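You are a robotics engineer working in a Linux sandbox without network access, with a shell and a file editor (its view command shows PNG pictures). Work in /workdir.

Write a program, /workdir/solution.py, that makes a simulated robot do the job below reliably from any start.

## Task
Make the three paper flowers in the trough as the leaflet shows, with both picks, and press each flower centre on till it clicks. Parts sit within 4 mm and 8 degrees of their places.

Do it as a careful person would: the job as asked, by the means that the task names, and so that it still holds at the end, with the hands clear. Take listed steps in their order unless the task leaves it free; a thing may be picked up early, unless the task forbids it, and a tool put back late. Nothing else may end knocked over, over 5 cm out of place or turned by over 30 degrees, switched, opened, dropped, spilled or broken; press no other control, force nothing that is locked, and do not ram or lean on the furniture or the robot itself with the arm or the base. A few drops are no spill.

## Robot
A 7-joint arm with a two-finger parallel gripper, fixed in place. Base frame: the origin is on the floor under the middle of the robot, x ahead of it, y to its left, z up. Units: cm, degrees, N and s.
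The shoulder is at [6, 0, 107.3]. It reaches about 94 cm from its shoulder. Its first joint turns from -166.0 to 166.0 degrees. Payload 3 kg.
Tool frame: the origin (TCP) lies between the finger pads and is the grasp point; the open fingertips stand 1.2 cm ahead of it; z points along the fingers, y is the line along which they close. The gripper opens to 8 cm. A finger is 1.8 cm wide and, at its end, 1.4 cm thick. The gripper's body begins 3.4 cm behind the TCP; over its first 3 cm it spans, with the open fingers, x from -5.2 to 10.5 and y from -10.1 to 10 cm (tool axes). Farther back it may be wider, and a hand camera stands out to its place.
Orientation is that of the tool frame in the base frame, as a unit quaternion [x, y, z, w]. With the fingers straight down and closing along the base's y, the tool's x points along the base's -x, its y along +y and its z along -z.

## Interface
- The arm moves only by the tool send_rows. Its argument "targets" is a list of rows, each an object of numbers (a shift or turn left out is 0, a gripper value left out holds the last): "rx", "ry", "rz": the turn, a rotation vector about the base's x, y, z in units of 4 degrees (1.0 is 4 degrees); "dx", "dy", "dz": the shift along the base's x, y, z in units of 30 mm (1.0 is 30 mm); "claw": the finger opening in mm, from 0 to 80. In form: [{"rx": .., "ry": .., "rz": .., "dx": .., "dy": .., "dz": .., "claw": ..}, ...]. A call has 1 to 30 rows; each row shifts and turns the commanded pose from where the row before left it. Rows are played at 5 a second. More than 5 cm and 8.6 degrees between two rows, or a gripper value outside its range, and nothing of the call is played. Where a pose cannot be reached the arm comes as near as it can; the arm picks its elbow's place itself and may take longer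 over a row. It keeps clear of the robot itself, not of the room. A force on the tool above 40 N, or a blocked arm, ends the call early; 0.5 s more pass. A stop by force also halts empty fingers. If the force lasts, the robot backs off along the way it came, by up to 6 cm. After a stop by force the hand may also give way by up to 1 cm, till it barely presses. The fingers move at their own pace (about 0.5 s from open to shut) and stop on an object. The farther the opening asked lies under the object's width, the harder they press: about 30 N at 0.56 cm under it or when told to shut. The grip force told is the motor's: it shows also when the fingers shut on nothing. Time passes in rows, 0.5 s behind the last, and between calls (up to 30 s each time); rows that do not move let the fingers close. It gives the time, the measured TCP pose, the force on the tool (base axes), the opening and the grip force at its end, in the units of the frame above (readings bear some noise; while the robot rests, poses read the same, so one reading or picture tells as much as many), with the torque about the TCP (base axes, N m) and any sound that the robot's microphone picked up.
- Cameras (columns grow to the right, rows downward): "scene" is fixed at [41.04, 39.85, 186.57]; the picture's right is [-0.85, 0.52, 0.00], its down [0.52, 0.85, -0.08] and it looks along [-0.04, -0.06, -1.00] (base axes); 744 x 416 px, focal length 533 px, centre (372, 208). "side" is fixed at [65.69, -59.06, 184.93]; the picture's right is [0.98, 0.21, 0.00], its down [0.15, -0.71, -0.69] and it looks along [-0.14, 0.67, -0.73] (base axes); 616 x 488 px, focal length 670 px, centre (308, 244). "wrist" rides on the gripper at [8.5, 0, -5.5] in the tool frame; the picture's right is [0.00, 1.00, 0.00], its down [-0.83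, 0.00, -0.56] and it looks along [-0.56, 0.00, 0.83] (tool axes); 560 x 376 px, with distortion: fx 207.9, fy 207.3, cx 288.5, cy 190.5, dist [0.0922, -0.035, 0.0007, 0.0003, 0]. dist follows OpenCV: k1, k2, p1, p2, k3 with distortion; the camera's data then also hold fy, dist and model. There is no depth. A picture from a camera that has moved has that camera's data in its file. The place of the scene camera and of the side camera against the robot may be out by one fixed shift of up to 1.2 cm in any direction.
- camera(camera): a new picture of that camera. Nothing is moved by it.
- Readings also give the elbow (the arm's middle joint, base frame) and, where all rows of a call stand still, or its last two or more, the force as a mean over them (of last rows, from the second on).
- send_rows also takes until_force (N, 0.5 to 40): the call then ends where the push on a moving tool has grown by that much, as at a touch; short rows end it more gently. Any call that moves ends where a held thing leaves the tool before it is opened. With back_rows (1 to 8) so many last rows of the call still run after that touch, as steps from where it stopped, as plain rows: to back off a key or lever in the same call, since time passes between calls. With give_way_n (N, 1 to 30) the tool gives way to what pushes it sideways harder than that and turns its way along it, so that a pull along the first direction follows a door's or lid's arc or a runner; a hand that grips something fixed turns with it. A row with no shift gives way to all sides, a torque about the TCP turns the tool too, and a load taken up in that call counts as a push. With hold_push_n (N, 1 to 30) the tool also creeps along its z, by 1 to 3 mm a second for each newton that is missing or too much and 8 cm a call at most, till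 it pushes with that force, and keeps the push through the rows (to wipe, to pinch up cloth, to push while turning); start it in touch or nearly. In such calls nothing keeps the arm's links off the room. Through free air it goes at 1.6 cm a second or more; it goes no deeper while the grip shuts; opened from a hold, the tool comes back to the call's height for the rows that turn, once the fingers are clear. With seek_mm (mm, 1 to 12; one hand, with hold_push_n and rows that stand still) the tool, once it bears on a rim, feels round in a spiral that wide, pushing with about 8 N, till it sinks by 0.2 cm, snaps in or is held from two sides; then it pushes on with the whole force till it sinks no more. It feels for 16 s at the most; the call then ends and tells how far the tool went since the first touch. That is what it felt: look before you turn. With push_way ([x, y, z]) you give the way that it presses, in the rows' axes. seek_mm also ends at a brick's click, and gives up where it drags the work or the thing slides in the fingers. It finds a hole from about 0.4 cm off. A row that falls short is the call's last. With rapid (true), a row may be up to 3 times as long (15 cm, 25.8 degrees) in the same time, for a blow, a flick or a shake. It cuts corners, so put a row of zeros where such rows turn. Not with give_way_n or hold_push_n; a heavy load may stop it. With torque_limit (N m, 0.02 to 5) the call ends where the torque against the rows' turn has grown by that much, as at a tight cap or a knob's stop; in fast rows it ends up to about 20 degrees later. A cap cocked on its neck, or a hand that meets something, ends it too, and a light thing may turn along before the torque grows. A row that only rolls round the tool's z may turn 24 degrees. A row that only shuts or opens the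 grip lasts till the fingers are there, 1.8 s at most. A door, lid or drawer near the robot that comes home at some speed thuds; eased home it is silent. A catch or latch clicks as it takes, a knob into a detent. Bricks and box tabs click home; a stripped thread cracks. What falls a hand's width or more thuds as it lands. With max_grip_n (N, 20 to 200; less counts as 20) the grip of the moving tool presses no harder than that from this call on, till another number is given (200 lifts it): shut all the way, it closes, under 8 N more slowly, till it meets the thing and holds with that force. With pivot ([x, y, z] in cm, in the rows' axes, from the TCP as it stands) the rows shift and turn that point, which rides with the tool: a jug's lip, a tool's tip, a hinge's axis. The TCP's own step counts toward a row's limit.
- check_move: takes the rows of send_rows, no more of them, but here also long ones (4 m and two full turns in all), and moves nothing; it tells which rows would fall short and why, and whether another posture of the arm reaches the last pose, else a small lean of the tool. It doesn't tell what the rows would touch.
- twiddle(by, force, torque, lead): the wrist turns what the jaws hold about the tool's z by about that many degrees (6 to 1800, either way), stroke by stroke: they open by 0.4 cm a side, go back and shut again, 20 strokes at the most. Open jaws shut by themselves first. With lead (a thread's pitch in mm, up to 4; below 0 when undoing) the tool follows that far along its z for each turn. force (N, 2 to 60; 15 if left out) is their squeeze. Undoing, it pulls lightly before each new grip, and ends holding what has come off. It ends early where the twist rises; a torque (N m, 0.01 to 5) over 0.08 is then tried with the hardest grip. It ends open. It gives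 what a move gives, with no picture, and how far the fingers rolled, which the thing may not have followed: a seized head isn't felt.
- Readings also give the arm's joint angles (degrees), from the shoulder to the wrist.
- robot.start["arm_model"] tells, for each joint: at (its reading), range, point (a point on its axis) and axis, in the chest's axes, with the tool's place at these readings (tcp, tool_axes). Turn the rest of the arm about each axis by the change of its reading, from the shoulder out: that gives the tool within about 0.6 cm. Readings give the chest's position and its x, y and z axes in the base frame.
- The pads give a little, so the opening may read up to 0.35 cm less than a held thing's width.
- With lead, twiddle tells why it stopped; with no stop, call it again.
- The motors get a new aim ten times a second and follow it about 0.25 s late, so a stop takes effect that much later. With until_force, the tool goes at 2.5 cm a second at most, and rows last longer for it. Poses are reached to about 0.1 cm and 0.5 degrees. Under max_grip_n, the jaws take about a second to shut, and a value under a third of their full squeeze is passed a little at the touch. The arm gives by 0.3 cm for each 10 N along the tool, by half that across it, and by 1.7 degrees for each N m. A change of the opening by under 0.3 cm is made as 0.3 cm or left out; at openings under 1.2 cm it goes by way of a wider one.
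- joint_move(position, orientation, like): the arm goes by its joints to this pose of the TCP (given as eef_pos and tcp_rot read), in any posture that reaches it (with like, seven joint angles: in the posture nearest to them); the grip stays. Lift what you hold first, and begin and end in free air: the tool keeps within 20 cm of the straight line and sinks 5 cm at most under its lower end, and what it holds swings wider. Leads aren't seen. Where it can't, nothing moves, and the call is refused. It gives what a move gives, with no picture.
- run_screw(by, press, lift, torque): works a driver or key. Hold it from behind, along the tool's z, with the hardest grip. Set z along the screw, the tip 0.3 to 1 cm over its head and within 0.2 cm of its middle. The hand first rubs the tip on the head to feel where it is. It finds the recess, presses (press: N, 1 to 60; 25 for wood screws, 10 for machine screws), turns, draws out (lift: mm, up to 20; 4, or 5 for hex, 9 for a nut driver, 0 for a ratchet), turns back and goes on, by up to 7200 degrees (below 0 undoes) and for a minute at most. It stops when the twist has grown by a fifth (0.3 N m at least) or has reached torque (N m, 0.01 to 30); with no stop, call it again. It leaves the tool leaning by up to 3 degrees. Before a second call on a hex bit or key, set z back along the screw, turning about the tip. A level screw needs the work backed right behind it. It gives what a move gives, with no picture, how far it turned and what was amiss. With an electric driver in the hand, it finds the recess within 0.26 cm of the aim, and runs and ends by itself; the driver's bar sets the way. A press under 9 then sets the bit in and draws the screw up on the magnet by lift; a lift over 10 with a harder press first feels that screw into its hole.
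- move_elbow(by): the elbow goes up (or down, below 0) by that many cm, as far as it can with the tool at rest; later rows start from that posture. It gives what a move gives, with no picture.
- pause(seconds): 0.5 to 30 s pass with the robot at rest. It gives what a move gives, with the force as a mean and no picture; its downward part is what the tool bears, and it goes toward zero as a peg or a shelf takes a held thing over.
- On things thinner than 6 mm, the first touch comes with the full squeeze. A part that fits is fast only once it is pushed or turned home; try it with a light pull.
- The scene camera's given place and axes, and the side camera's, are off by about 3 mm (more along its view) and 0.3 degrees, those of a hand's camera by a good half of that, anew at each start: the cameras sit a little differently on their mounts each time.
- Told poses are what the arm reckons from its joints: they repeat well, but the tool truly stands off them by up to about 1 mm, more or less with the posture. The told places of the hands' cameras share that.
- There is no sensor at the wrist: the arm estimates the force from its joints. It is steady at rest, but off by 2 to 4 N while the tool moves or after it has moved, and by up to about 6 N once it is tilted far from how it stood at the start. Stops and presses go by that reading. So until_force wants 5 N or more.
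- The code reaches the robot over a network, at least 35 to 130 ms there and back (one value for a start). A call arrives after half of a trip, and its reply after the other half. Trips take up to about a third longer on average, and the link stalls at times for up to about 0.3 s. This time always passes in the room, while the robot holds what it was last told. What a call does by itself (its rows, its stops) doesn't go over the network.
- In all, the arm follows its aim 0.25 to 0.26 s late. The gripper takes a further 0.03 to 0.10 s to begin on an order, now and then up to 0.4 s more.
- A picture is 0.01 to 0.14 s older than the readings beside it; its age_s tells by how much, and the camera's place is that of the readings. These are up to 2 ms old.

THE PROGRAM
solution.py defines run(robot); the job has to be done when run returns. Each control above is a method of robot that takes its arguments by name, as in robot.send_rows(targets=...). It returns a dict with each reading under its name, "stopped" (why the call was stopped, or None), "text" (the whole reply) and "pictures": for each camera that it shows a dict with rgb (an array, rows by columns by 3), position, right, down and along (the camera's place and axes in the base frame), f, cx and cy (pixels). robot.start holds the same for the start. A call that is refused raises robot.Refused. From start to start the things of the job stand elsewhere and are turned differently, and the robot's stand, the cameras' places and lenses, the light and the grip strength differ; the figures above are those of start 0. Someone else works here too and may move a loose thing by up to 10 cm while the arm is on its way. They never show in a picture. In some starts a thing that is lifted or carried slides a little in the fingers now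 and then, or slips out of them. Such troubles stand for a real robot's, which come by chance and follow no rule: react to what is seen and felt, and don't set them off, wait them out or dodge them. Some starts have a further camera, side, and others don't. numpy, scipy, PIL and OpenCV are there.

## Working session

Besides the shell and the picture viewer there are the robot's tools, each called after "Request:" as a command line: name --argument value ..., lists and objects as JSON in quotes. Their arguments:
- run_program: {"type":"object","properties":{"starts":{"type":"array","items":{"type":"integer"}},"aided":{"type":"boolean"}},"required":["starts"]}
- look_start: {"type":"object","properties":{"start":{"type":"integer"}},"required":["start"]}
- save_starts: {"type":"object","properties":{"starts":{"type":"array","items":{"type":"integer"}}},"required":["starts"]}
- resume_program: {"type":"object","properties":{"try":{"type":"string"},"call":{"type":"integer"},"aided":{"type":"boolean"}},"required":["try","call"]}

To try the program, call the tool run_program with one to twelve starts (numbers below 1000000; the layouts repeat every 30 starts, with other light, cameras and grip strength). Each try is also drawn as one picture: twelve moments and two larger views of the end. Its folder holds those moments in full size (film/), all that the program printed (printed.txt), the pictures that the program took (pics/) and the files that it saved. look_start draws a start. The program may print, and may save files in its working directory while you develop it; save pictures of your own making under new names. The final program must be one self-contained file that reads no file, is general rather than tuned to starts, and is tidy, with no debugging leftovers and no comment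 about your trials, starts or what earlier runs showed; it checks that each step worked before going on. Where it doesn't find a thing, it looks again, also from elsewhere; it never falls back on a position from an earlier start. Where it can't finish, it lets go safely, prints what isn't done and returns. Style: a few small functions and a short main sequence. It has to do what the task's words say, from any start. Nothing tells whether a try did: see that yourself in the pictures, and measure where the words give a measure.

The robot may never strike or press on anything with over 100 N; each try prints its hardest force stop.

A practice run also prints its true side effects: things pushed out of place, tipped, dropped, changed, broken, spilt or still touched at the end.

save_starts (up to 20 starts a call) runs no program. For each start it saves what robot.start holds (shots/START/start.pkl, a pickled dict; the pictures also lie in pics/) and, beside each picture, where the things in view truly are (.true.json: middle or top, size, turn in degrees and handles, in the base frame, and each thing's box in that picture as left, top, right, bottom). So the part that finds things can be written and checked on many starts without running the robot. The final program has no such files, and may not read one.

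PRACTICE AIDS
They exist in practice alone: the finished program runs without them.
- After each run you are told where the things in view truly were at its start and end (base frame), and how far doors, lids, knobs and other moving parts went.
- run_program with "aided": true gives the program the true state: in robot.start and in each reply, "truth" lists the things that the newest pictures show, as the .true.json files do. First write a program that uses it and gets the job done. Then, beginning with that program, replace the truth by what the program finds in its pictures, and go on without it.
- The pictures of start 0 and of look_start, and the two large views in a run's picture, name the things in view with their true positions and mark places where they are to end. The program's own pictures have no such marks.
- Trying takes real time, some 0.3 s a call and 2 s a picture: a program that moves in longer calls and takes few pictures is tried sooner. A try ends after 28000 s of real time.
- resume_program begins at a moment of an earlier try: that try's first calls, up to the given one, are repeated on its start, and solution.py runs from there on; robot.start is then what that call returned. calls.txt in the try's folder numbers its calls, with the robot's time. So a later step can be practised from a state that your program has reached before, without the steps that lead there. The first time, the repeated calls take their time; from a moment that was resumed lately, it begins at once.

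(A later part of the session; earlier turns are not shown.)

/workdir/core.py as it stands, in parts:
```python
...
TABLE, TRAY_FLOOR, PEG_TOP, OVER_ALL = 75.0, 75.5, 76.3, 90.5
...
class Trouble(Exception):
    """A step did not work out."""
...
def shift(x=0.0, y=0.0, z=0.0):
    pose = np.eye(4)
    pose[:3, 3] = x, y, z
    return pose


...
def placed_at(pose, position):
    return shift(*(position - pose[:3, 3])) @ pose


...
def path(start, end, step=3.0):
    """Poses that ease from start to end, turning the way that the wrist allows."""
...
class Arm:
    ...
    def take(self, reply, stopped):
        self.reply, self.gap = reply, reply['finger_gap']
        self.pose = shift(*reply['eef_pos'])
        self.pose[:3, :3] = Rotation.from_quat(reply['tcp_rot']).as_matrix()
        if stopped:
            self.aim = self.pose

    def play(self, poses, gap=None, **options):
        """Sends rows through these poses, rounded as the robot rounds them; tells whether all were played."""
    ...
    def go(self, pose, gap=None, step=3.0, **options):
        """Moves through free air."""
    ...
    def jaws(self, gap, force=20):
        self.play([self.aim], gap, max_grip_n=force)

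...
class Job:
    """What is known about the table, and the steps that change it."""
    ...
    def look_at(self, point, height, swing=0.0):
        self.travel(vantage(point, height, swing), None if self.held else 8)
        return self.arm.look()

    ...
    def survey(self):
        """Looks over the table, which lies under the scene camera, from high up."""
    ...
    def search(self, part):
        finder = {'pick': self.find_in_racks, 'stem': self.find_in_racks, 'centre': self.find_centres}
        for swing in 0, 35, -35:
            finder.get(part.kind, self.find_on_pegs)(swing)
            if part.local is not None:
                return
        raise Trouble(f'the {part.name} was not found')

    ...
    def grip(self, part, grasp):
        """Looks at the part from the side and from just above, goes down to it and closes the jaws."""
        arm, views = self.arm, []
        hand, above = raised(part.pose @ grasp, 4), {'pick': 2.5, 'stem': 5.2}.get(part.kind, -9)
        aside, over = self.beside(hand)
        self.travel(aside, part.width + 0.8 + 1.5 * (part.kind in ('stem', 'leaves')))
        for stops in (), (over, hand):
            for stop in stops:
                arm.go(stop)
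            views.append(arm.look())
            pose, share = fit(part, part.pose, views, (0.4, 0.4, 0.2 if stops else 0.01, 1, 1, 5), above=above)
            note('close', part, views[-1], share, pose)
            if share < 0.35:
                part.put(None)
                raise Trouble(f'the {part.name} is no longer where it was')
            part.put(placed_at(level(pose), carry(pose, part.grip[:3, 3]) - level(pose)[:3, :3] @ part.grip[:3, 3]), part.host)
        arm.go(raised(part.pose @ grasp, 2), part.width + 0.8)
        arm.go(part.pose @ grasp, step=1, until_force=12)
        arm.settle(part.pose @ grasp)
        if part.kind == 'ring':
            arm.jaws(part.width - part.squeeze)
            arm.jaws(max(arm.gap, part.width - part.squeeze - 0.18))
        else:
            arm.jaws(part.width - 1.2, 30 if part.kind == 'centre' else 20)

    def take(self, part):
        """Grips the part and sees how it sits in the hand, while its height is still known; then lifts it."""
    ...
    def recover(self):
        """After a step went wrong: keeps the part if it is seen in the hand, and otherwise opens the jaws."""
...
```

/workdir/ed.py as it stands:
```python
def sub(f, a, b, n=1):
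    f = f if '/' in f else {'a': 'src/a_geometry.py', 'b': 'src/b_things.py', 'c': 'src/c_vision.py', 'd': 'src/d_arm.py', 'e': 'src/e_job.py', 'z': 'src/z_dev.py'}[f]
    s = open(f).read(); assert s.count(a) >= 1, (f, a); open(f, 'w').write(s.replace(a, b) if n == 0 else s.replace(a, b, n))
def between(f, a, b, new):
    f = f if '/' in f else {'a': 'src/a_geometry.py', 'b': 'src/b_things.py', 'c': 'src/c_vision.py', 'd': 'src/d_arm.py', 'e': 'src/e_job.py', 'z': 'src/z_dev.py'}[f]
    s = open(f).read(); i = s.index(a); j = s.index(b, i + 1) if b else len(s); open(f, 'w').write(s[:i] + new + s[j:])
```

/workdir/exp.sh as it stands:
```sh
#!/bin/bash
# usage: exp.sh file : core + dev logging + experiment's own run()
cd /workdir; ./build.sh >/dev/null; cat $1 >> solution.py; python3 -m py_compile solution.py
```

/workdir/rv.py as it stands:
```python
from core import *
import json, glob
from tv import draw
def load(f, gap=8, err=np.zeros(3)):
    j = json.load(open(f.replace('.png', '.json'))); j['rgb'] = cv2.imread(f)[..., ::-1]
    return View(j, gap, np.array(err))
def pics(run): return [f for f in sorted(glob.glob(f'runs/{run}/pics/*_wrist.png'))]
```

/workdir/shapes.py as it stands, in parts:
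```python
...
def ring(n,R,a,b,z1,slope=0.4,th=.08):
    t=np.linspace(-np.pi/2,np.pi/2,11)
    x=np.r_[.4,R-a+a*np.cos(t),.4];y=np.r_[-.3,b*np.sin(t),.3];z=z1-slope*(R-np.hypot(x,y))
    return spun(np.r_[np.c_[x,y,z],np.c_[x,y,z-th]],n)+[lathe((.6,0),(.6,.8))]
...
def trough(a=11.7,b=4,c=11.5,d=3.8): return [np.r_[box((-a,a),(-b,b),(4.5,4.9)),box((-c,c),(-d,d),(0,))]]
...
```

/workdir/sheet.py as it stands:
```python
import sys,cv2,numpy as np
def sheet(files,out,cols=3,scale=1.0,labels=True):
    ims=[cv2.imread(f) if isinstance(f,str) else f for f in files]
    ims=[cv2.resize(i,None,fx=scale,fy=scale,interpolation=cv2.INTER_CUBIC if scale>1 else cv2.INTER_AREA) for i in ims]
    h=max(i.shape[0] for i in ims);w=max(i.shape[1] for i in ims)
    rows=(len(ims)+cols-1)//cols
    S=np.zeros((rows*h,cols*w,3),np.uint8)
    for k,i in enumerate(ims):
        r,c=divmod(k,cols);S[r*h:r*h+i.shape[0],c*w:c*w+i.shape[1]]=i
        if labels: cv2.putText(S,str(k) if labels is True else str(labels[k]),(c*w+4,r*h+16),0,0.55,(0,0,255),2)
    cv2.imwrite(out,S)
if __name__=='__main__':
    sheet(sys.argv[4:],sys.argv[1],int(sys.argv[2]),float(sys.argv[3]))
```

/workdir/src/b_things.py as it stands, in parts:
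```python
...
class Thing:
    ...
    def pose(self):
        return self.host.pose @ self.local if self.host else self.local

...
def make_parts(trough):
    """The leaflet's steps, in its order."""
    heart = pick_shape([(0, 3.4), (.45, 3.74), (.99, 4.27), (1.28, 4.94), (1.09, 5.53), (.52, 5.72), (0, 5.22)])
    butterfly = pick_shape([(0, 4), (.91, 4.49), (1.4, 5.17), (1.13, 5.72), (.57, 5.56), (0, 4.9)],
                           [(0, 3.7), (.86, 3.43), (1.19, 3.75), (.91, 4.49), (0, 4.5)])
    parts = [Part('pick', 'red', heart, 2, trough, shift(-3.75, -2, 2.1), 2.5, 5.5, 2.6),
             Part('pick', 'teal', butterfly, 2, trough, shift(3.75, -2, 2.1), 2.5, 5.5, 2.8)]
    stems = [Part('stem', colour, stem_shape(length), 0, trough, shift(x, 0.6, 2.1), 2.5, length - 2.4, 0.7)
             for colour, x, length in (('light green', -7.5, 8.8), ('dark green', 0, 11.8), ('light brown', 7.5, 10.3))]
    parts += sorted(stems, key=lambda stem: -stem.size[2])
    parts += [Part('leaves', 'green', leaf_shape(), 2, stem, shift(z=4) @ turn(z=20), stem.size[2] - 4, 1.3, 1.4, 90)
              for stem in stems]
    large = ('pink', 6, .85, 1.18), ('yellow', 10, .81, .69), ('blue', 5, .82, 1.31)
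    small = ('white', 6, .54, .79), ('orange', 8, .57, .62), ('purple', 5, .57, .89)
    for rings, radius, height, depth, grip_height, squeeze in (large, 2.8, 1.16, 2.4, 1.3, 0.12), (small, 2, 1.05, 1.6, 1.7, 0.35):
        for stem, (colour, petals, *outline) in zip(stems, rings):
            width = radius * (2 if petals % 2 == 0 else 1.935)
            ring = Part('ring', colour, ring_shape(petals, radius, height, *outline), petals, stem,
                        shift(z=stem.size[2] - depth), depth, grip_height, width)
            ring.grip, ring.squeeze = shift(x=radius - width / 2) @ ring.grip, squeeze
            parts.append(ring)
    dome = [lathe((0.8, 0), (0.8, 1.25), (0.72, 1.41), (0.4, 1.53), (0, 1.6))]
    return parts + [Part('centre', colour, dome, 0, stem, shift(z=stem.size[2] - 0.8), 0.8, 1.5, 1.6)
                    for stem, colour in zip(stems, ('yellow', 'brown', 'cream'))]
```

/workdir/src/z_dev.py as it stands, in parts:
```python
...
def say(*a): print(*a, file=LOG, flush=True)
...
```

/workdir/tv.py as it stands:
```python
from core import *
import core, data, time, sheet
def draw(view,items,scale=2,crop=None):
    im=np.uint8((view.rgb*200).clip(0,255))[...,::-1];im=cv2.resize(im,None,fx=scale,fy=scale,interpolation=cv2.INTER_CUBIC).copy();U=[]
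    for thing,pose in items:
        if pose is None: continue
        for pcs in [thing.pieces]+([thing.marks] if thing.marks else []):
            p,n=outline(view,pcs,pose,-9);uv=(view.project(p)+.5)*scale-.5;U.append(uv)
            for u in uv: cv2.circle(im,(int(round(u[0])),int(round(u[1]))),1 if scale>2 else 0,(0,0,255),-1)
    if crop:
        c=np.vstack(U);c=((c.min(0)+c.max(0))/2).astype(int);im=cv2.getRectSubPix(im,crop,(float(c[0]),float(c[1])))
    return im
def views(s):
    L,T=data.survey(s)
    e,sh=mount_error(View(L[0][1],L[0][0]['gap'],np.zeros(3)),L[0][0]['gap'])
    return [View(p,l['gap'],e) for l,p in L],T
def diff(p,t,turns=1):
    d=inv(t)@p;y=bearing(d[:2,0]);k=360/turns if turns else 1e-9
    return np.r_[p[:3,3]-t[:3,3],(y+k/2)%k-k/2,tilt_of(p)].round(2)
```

View /workdir/tmp/a.png

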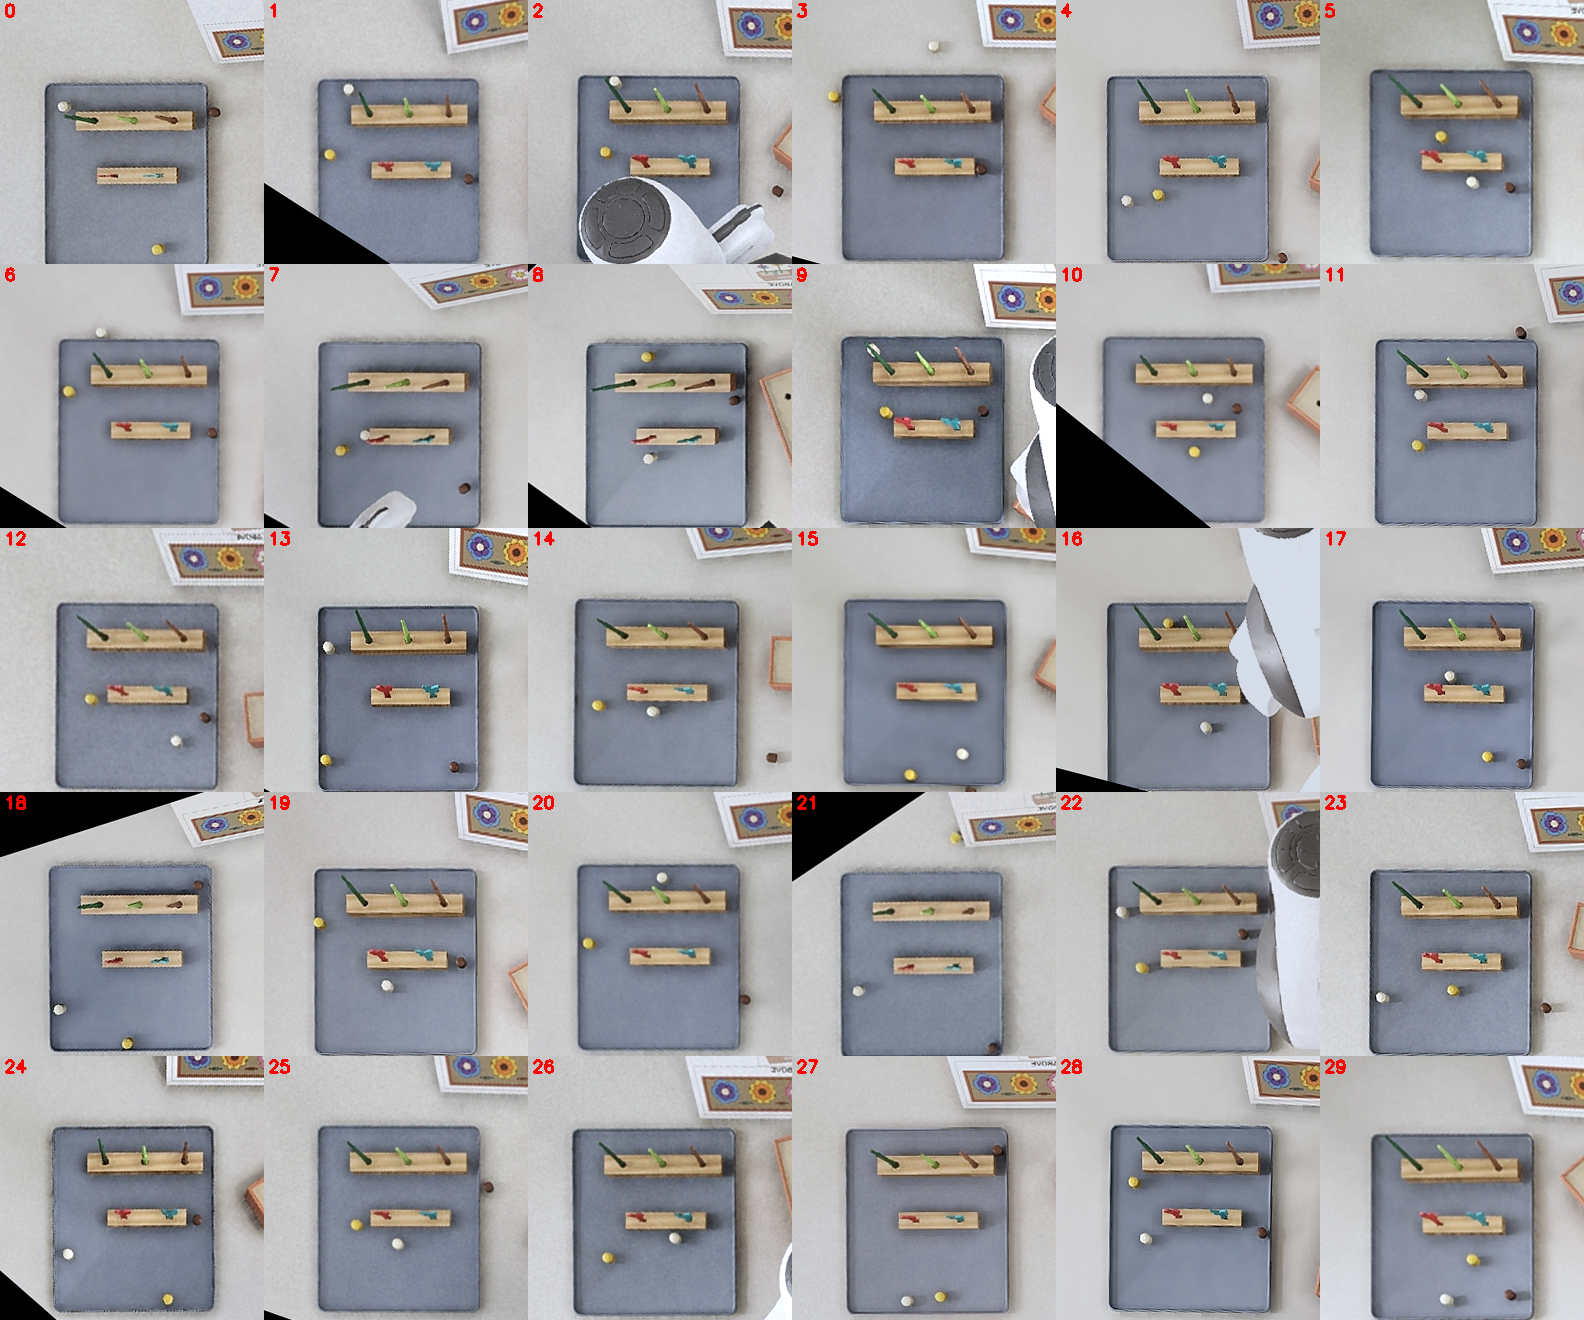

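```bash
cd /workdir && python3 - <<'E'
from ed import *
sub('b',"(small, 2, 1.05, 1.6, 1.7, 0.35)","(small, 2, 1.05, 1.6, 1.7, 0.2)")
sub('e',"""            arm.jaws(part.width - part.squeeze)
            arm.jaws(max(arm.gap, part.width - part.squeeze - 0.18))
        else:
            arm.jaws(part.width - 1.2, 30 if part.kind == 'centre' else 20)
""","""            self.pinch(part)
        else:
            arm.jaws(part.width - 1.2, 30 if part.kind == 'centre' else 20)

    def pinch(self, ring):
        \"\"\"Closes on the petal tips a little farther each time, until they are felt. A hard grip would crack them.\"\"\"
        arm = self.arm
        for gap in ring.width - ring.squeeze - 0.04 * np.arange(9):
            arm.jaws(gap)
            force = arm.reply['gripper_force']
            arm.jaws(max(arm.gap, gap - 0.18))
            if force + arm.reply['gripper_force'] > 0.9:
                return
            arm.jaws(ring.width + 0.5)
        raise Trouble(f'the {ring.name} was not felt')
""")
E
cat > tmp/e_drop.py <<'E'

def real_run(robot):
    job = Job(robot); arm = job.arm
    job.survey()
    for rows in ([dict(dx=1)], [dict(dx=3), dict(dx=30), dict(dx=-30)], [dict(rz=20), dict(rz=20), dict(rz=20),dict(rz=20)], [dict(rz=-80)], [dict(ry=-20),dict(dz=-9)]):
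        try:
            r = robot.check_move(targets=rows); print({k: v for k, v in r.items() if k not in ('truth','pictures')})
        except robot.Refused as e: print('refused', e)
    rng = np.random.default_rng(int(abs(arm.pose[0,3])*100))
    mid = job.trough.pose[:3, 3]
    for k, f in zip((0, 2, 5, 8, 11, 14, 1, 4, 9, 15), rng.uniform(0.15, 0.8, 10)):
        part = job.parts[k]
        if part.kind not in ('pick', 'stem'): part.base, part.seat = job.trough, shift(z=12)
        try:
            job.search(part); job.take(part)
            p = arm.aim[:3, 3]; goal = mid + (p - mid) * f + np.r_[rng.uniform(-6, 2, 2), 0]; goal[2] = OVER_ALL + max(job.hold[2, 3], 1.2)
            arm.go(placed_at(arm.aim, [*p[:2], goal[2]]))
            poses = path(arm.aim, placed_at(arm.aim, goal), 2)
            arm.play(poses[:-3] or poses); arm.play(poses[-3:], 8)
            job.held = None; job.parts = job.parts[:k] + [copy.copy(part)] + job.parts[k + 1:]; job.parts[k].kind = 'gone'
            for swing in (-30, 30): job.look_at(goal, 95, swing)
            t = [t for t in STATE['truth'] if norm(np.array(t['centre'][:2]) - goal[:2]) < 12 and 'trough' not in t['name']]
            say('DROP', part.name, goal, 'p', STATE['pics'], '#', STATE['calls'], [(x['name'], x['centre'], x['tilt']) for x in t if x['tilt'] or x['centre'][2] < 76.65])
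        except Trouble as e: say('DROP failed', part.name, e); job.recover()
E
./exp.sh tmp/e_drop.py
```

```text
(no output)
```

Request:
run_program --starts '[5,7]' --aided true

```text
start 5: the program ran to its end; ended at 292 s after 227 calls; force stops 0; side effects: none; picture: runs/028_start5/film.png
truly, at the start (base frame, cm): flower trough middle [46.4, 41.6, 77.4], turned 22.0 degrees; short stem middle [77.4, 29.1, 79.9], turned -48.0 degrees; leaf pair middle [25.1, 57.6, 76.7], turned -57.0 degrees; large petal ring middle [32.2, 75.8, 76.9], turned -47.0 degrees; small petal ring middle [31.3, 63.4, 76.8], turned -47.0 degrees; long stem middle [81.8, 24.3, 81.4], turned -48.0 degrees; leaf pair middle [19.3, 63.9, 76.7], turned -42.0 degrees; large petal ring middle [26.4, 82.0, 76.9], turned -47.0 degrees; small petal ring middle [25.6, 69.7, 76.8], turned -47.0 degrees; medium stem middle [73.1, 33.9, 80.6], turned -48.0 degrees; leaf pair middle [13.5, 70.1, 76.7], turned -27.0 degrees; large petal ring middle [38.0, 69.5, 76.9], turned -47.0 degrees; small petal ring middle [19.8, 75.8, 76.8], turned -47.0 degrees; heart pick middle [73.1, 20.5, 78.3], turned -48.0 degrees; butterfly pick middle [68.0, 26.1, 78.3], turned -48.0 degrees; flower centre middle [76.1, 23.4, 76.3], turned 110.0 degrees
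truly, at the end (base frame, cm): flower trough middle [46.4, 41.6, 77.4], turned 22.0 degrees; short stem middle [52.3, 35.8, 79.4], turned -48.0 degrees; leaf pair middle [40.0, 41.7, 80.1], turned -56.0 degrees; large petal ring middle [32.8, 69.5, 76.1], turned -48.0 degrees; small petal ring middle [35.3, 56.2, 75.5], turned -47.0 degrees; long stem middle [67.9, 23.6, 75.9], turned -136.0 degrees; leaf pair middle [19.3, 63.9, 76.7], turned -42.0 degrees; large petal ring middle [41.0, 48.0, 75.6], turned -47.0 degrees; small petal ring middle [25.6, 69.7, 76.8], turned -47.0 degrees; medium stem middle [73.1, 33.9, 80.6], turned -48.0 degrees; leaf pair middle [13.6, 70.1, 76.7], turned -27.0 degrees; large petal ring middle [36.4, 69.9, 76.3], turned -43.0 degrees; small petal ring middle [19.8, 75.8, 76.8], turned -47.0 degrees; heart pick middle [56.4, 30.4, 77.9], turned -48.0 degrees; butterfly pick middle [57.8, 30.7, 77.9], turned -47.0 degrees; flower centre middle [71.0, 26.3, 76.3], turned 132.0 degrees
{'stopped': None, 'text': 'every row is in reach', 'every row is in reach': ''}
{'stopped': None, 'text': 'would fall short: row 2, 3 (row 2: the arm is stretched; short by 66.9 cm and 0.0 degrees; another posture of the arm reaches the last pose)', 'would fall short': 'row 2, 3 (row 2: the arm is stretched; short by 66.9 cm and 0.0 degrees; another posture of the arm reaches the last pose)'}
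{'stopped': None, 'text': 'would fall short: row 4 (row 4: joint 2, 7 at its end (1 is at the shoulder); short by 0.1 cm and 64.0 degrees; another posture of the arm reaches the last pose)', 'would fall short': 'row 4 (row 4: joint 2, 7 at its end (1 is at the shoulder); short by 0.1 cm and 64.0 degrees; another posture of the arm reaches the last pose)'}
{'stopped': None, 'text': 'would fall short: row 1 (row 1: joint 2, 7 at its end (1 is at the shoulder); short by 0.0 cm and 154.0 degrees; another posture of the arm reaches the last pose)', 'would fall short': 'row 1 (row 1: joint 2, 7 at its end (1 is at the shoulder); short by 0.0 cm and 154.0 degrees; another posture of the arm reaches the last pose)'}
{'stopped': None, 'text': 'every row is in reach', 'every row is in reach': ''}
calls 227 pics 66 cpu 13 done 0

start 7: the program ran to its end; ended at 288 s after 228 calls; force stops 0; side effects: none; picture: runs/028_start7/film.png
truly, at the start (base frame, cm): flower trough middle [45.6, 47.0, 77.4], turned -130.0 degrees; short stem middle [68.5, 31.0, 79.9], turned -34.0 degrees; leaf pair middle [21.3, 56.7, 76.7], turned -55.0 degrees; large petal ring middle [27.7, 75.1, 76.9], turned -45.0 degrees; small petal ring middle [27.3, 62.8, 76.8], turned -45.0 degrees; long stem middle [73.9, 27.3, 81.4], turned -34.0 degrees; leaf pair middle [15.3, 62.7, 76.7], turned -40.0 degrees; large petal ring middle [21.6, 81.1, 76.9], turned -45.0 degrees; small petal ring middle [21.3, 68.8, 76.8], turned -45.0 degrees; medium stem middle [63.1, 34.6, 80.6], turned -34.0 degrees; leaf pair middle [9.3, 68.8, 76.7], turned -25.0 degrees; large petal ring middle [33.7, 69.1, 76.9], turned -45.0 degrees; small petal ring middle [15.3, 74.7, 76.8],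 turned -45.0 degrees; heart pick middle [66.4, 21.5, 78.3], turned -34.0 degrees; butterfly pick middle [60.1, 25.7, 78.3], turned -34.0 degrees; flower centre middle [71.4, 15.2, 76.3], turned -67.0 degrees
truly, at the end (base frame, cm): flower trough middle [45.6, 47.0, 77.4], turned -130.0 degrees; short stem middle [62.7, 32.5, 79.9], turned -2.0 degrees; leaf pair middle [26.8, 53.2, 75.7], turned -56.0 degrees; large petal ring middle [32.0, 57.3, 75.6], turned -53.0 degrees; small petal ring middle [26.6, 61.3, 76.1], turned -45.0 degrees; long stem middle [74.8, 22.1, 76.2], turned 46.0 degrees; leaf pair middle [15.3, 62.7, 76.7], turned -40.0 degrees; large petal ring middle [23.4, 78.4, 76.1], turned -45.0 degrees; small petal ring middle [21.3, 68.8, 76.8], turned -45.0 degrees; medium stem middle [63.1, 34.6, 80.6], turned -34.0 degrees; leaf pair middle [9.3, 68.8, 76.7], turned -25.0 degrees; large petal ring middle [33.7, 69.1, 76.9], turned -45.0 degrees; small petal ring middle [15.3, 74.7, 76.8], turned -45.0 degrees; heart pick middle [54.5, 31.6, 76.1], turned 71.0 degrees; butterfly pick middle [49.4, 34.4, 77.9], turned -34.0 degrees; flower centre middle [54.2, 25.0, 76.3], turned -30.0 degrees
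{'stopped': None, 'text': 'every row is in reach', 'every row is in reach': ''}
{'stopped': None, 'text': 'would fall short: row 2, 3 (row 2: the arm is stretched; short by 69.5 cm and 0.0 degrees; another posture of the arm reaches the last pose)', 'would fall short': 'row 2, 3 (row 2: the arm is stretched; short by 69.5 cm and 0.0 degrees; another posture of the arm reaches the last pose)'}
{'stopped': None, 'text': 'would fall short: row 4 (row 4: joint 7 at its end (1 is at the shoulder); short by 0.0 cm and 67.0 degrees; another posture of the arm reaches the last pose)', 'would fall short': 'row 4 (row 4: joint 7 at its end (1 is at the shoulder); short by 0.0 cm and 67.0 degrees; another posture of the arm reaches the last pose)'}
{'stopped': None, 'text': 'would fall short: row 1 (row 1: joint 2, 7 at its end (1 is at the shoulder); short by 0.1 cm and 157.0 degrees; another posture of the arm reaches the last pose)', 'would fall short': 'row 1 (row 1: joint 2, 7 at its end (1 is at the shoulder); short by 0.1 cm and 157.0 degrees; another posture of the arm reaches the last pose)'}
{'stopped': None, 'text': 'every row is in reach', 'every row is in reach': ''}
calls 228 pics 66 cpu 12 done 0
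```

```bash
cd /workdir && grep -h DROP runs/028_start*/log.txt | cut -c1-260; grep -h -B4 ' rest .*ring' runs/028_start*/log.txt | grep -E 'n1 |rest' | sed -E 's/e\[[^]]*\] //; s/ +/ /g; s/\[.*gap/gap/' | cut -c1-90; ls runs/028_start5/film | tail -3
```

```text
DROP red pick [54.29 31.84 95.99] p 11 # 36 []
DROP dark green stem [58.89 30.78 99.66] p 17 # 57 [('long stem', [67.9, 23.6, 75.9], 91)]
DROP green leaves [42.09 39.51 91.84] p 23 # 78 [('leaf pair', [40.0, 41.7, 80.1], 3)]
DROP pink ring [33.4  63.87 91.79] p 29 # 100 [('large petal ring', [32.8, 69.5, 76.1], 0), ('large petal ring', [36.4, 69.9, 76.3], 22)]
DROP white ring [37.58 52.58 92.23] p 35 # 122 [('leaf pair', [40.0, 41.7, 80.1], 3), ('small petal ring', [35.3, 56.2, 75.5], 0)]
DROP yellow centre [64.68 26.94 92.  ] p 43 # 147 [('long stem', [67.9, 23.6, 75.9], 91), ('flower centre', [71.0, 26.3, 76.3], 89)]
DROP teal pick [54.18 32.54 95.97] p 49 # 169 []
DROP light green stem [49.83 36.62 96.85] p 55 # 190 [('leaf pair', [40.0, 41.7, 80.1], 3)]
DROP yellow ring [41.7  46.87 91.7 ] p 61 # 212 [('leaf pair', [40.0, 41.7, 80.1], 3), ('small petal ring', [35.3, 56.2, 75.5], 0), ('large petal ring', [41.0, 48.0, 75.6], 0)]
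DROP failed brown centre the hand met something
DROP red pick [58.51 28.91 96.  ] p 9 # 32 [('heart pick', [55.1, 30.6, 76.6], 99)]
DROP dark green stem [68.05 27.53 99.89] p 15 # 53 [('long stem', [74.8, 22.1, 76.2], 88)]
DROP green leaves [30.77 50.45 91.77] p 21 # 74 [('leaf pair', [26.8, 53.2, 75.7], 21)]
DROP pink ring [32.03 54.95 91.83] p 27 # 96 [('leaf pair', [26.8, 53.2, 75.7], 21), ('large petal ring', [32.0, 57.3, 75.6], 8)]
DROP white ring [26.55 61.38 92.17] p 33 # 118 [('leaf pair', [26.8, 53.2, 75.7], 21), ('large petal ring', [32.0, 57.3, 75.6], 8), ('small petal ring', [26.6, 61.3, 76.1], 17)]
DROP yellow centre [54.09 30.99 92.01] p 41 # 143 [('heart pick', [54.5, 31.6, 76.1], 109), ('flower centre', [54.2, 25.0, 76.3], 89)]
DROP teal pick [47.7  36.19 96.02] p 47 # 164 [('heart pick', [54.5, 31.6, 76.1], 109)]
DROP light green stem [57.39 33.96 96.97] p 53 # 185 [('heart pick', [54.5, 31.6, 76.1], 109), ('flower centre', [54.2, 25.0, 76.3], 89)]
DROP yellow ring [26.89 73.07 91.75] p 59 # 207 [('small petal ring', [26.6, 61.3, 76.1], 17), ('large petal ring', [23.4, 78.4, 76.1], 0)]
DROP failed brown centre the jaws missed the brown centre
 #90 t115 n1 gap 5.48 0.7
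 #91 t116 n1 gap 5.48 1.0
 p27 rest pink ring 0.00 [0.33 0. 1.29] change [0. 0. 0.] | err [ 0.02 -0.11 -0.1 ] yaw 0.
 #112 t141 n1 gap 3.86 1.9
 #113 t142 n1 gap 3.86 1.8
 p33 rest white ring 0.00 [-0.01 0. 1.73] change [0. 0. 0.] | err [-0. 0.02 -0.11] yaw 0.1
 #202 t252 n1 gap 5.39 3.7
 #203 t253 n1 gap 5.31 2.1
 p59 rest yellow ring 0.00 [0.46 0. 1.15] change [0. 0. 0.] | err [ 0.01 -0.04 -0.14] yaw 
 #86 t105 n1 gap 5.35 2.4
 #87 t106 n1 gap 5.31 0.2
 p25 rest pink ring 0.00 [0.14 0. 1.33] change [0. 0. 0.] | err [ 0.04 0.15 -0.07] yaw 0.1
 #108 t133 n1 gap 3.79 4.2
 #109 t134 n1 gap 3.77 3.8 stopped in row 1: the held thing left the tool; the commanded p
 p31 rest white ring 0.00 [-0.02 -0. 1.67] change [0. 0. 0.] | err [-0.01 0.05 0. ] yaw 0.
 #197 t247 n1 gap 5.49 0.8
 #198 t248 n1 gap 5.49 0.9
 p57 rest yellow ring 0.00 [ 0.43 -0. 1.25] change [0. 0. 0.] | err [ 0.02 0.04 -0.05] yaw
09_211s.png
10_251s.png
11_292s.png
```

```bash
cd /workdir && python3 - <<'E'
from rv import *
from sheet import sheet
a=pics('028_start5'); b=pics('028_start7')
sheet([a[11],a[17],a[23],a[29],a[43],a[55],b[9],b[15],b[21],b[33],b[41],b[53]],'tmp/a.png',3,1.0)
E
tail -12 runs/028_start5/log.txt | cut -c1-190;  tail -14 runs/028_start7/log.txt | cut -c1-190
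```

```text
 p64 found cream centre 0.84 [66.72 21.67 75.5 ] yaw 2.5 tilt 0.0 
#218 PLAN brown centre 0.81 heading 151 lean 0
    #219 t282 n25 [59.08 19.87 91.66] h151 e[ 0.06 -0.06 -0.04] F[-1.4, -1.5, 0.8] gap 2.41 0.1
    #220 t283 n4 [58.99 19.85 80.95] h151 e[-0.03 -0.08 -0.05] F[-2.0, 0.7, 0.8] gap 2.41 0.0
 p65 close brown centre 0.94 [62.42 26.17 75.5 ] yaw 0.7 tilt 0.1 
    #222 t284 n3 [62.42 26.04 80.91] h151 e[-0.01  0.   -0.09] F[-0.8, -2.1, -0.7] gap 2.41 0.0
    #223 t285 n1 [62.42 25.98 80.92] h151 e[-0.01 -0.06 -0.08] F[-0.9, -1.5, 0.1] gap 2.41 0.0
 p66 close brown centre 0.86 [62.41 26.22 75.42] yaw 0.7 tilt 0.1 
    #225 t286 n1 [62.46 26.12 78.91] h151 e[ 0.05 -0.1  -0.01] F[-0.7, -1.1, -0.2] gap 2.41 0.1
    #226 t288 n3 [62.46 26.17 77.5 ] h151 e[0. 0. 0.] F[-0.4, 0.7, 3.0] gap 2.38 0.0 stopped in row 3: the force on the tool changed by as much as was asked; the commanded pose now lies on t
DROP failed brown centre the hand met something
    #227 t292 n12 [62.35 26.19 94.4 ] h151 e[-0.11  0.02 -0.1 ] F[-0.6, -1.6, 0.8] gap 2.41 0.1
 p63 close brown centre 0.98 [51.13 21.38 75.5 ] yaw 1.1 tilt 0.1 
    #217 t277 n3 [51.2  21.39 80.99] h151 e[-0.03  0.   -0.01] F[0.1, -1.9, 1.3] gap 2.34 0.1
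    #218 t278 n1 [51.19 21.37 81.01] h151 e[-0.04 -0.02  0.01] F[0.7, -1.9, 1.6] gap 2.34 0.1
 p64 close brown centre 0.51 [51.1  21.47 75.4 ] yaw 1.1 tilt 0.1 
    #220 t278 n1 [51.11 21.5  78.94] h151 e[0.01 0.03 0.04] F[0.1, -1.2, 0.3] gap 2.34 0.0
    #221 t280 n2 [51.09 21.44 76.91] h151 e[-0.01 -0.03  0.01] F[0.0, -0.9, 1.9] gap 2.34 0.0
    #222 t282 n9 [51.09 21.46 76.94] h151 e[-0.01 -0.01  0.04] F[-0.9, -0.2, 1.6] gap 2.34 0.1
    #223 t283 n1 [51.09 21.46 76.93] h151 e[-0.01 -0.01  0.03] F[-0.9, -0.3, 1.4] gap 0.48 0.0
 p65 rest brown centre 0.00 [0.   0.   1.53] change [0. 0. 0.] 
DROP failed brown centre the jaws missed the brown centre
 p66 held brown centre 0.16 [0.   0.   1.43] change [ 0.   0.  -0.1] [-0.01  0.    0.01] 
    #226 t284 n1 [51.09 21.46 76.93] h151 e[-0.01 -0.01  0.03] F[-0.9, -0.4, 1.6] gap 2.38 0.0
    #227 t286 n4 [51.11 21.46 79.94] h151 e[ 0.01 -0.01  0.04] F[-0.2, -1.5, -0.9] gap 2.38 0.1
    #228 t288 n10 [51.07 21.48 94.53] h151 e[-0.03  0.01  0.03] F[1.5, -2.1, 1.4] gap 2.38 0.1
```

View /workdir/tmp/a.png

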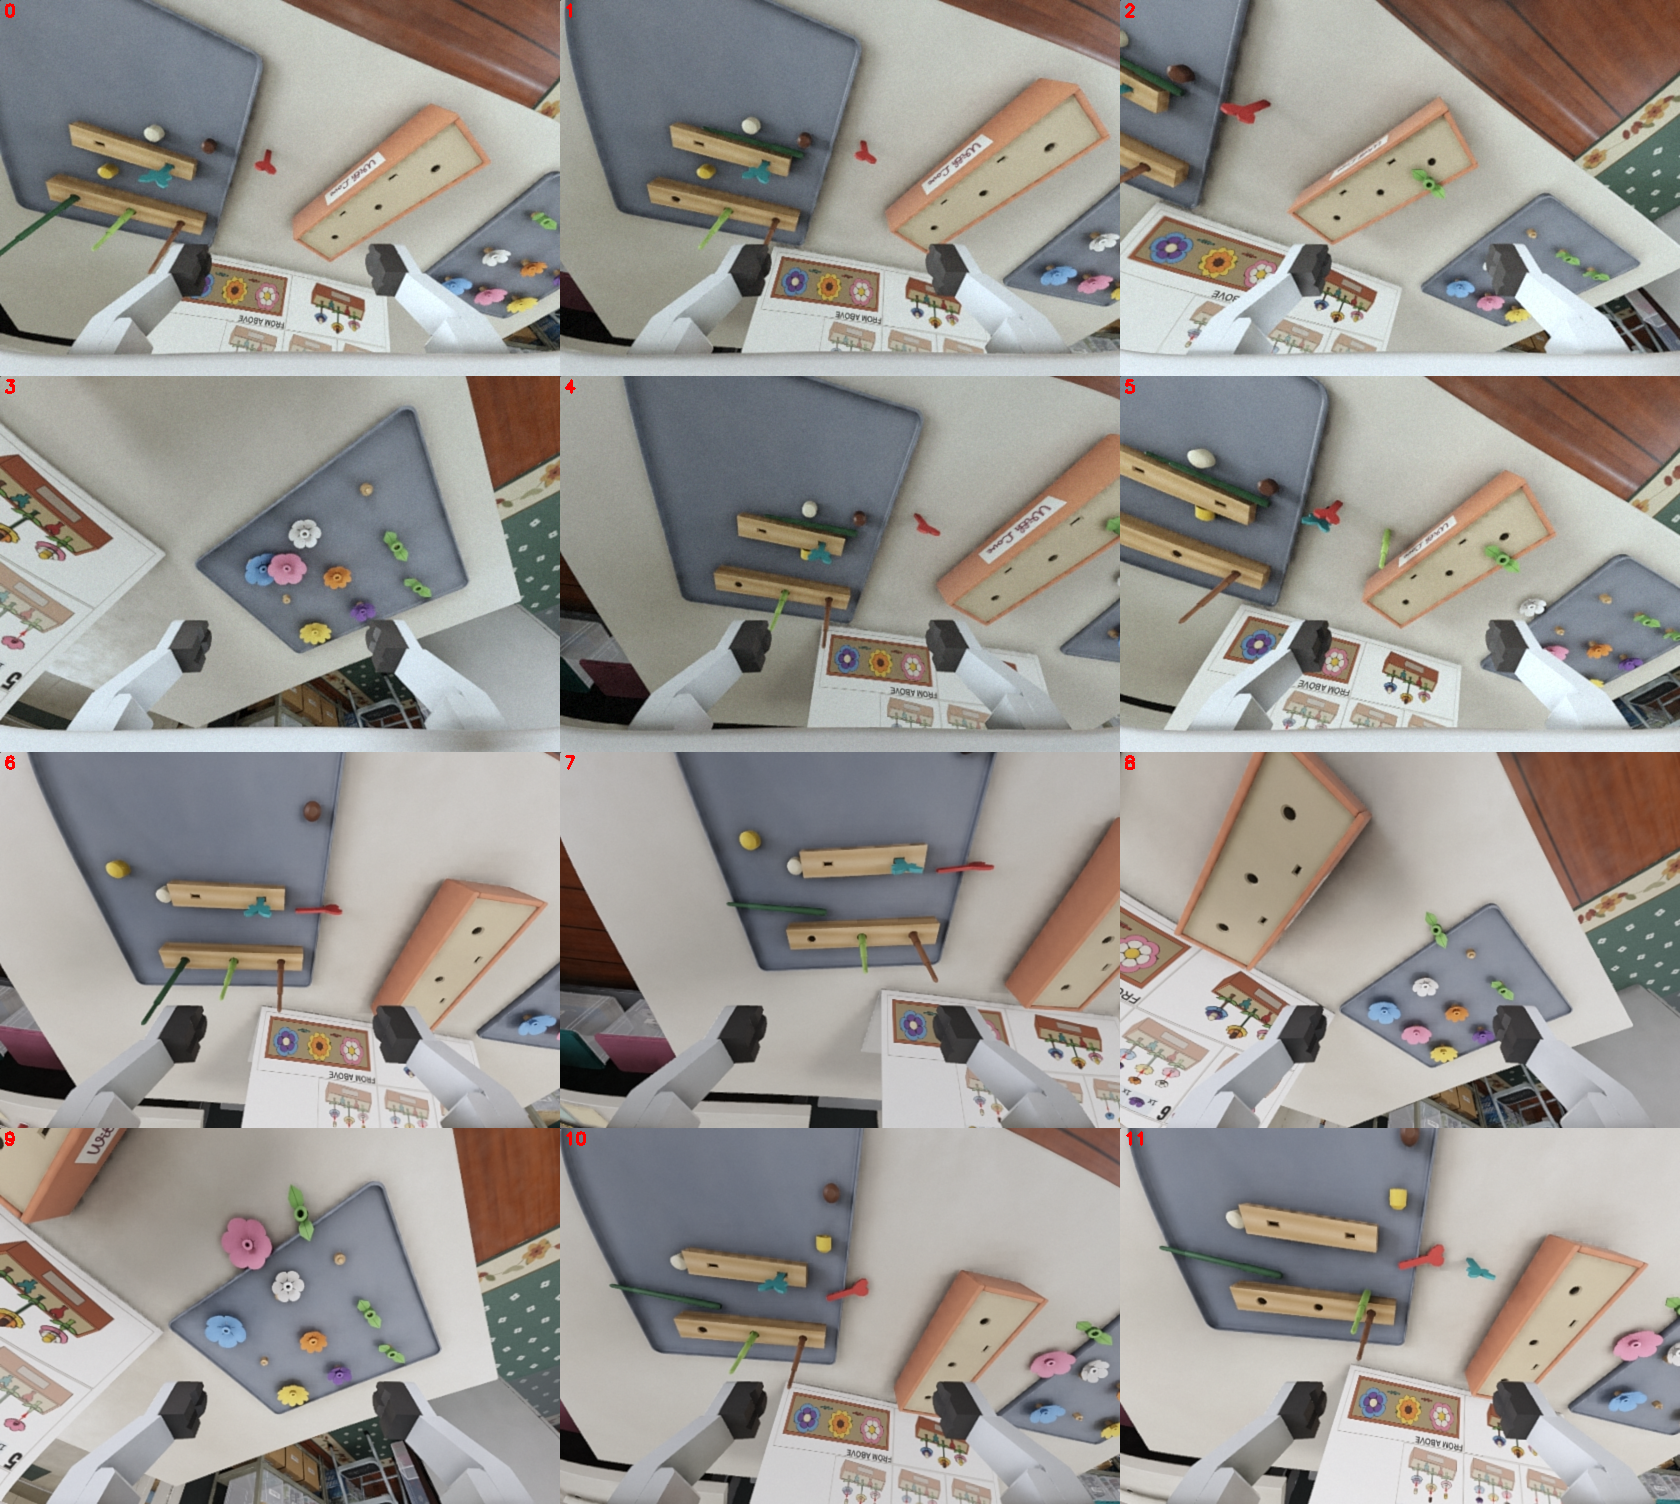

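```bash
cd /workdir && python3 - <<'E'
from rv import *
from sheet import sheet
b=pics('028_start7'); a=pics('028_start5')
print(len(b))
sheet([cv2.imread(f)[100:340,140:440] for f in (b[63],b[64],b[65],b[66],a[65],a[66])],'tmp/a.png',3,1.6)
E
```

```text
67
```

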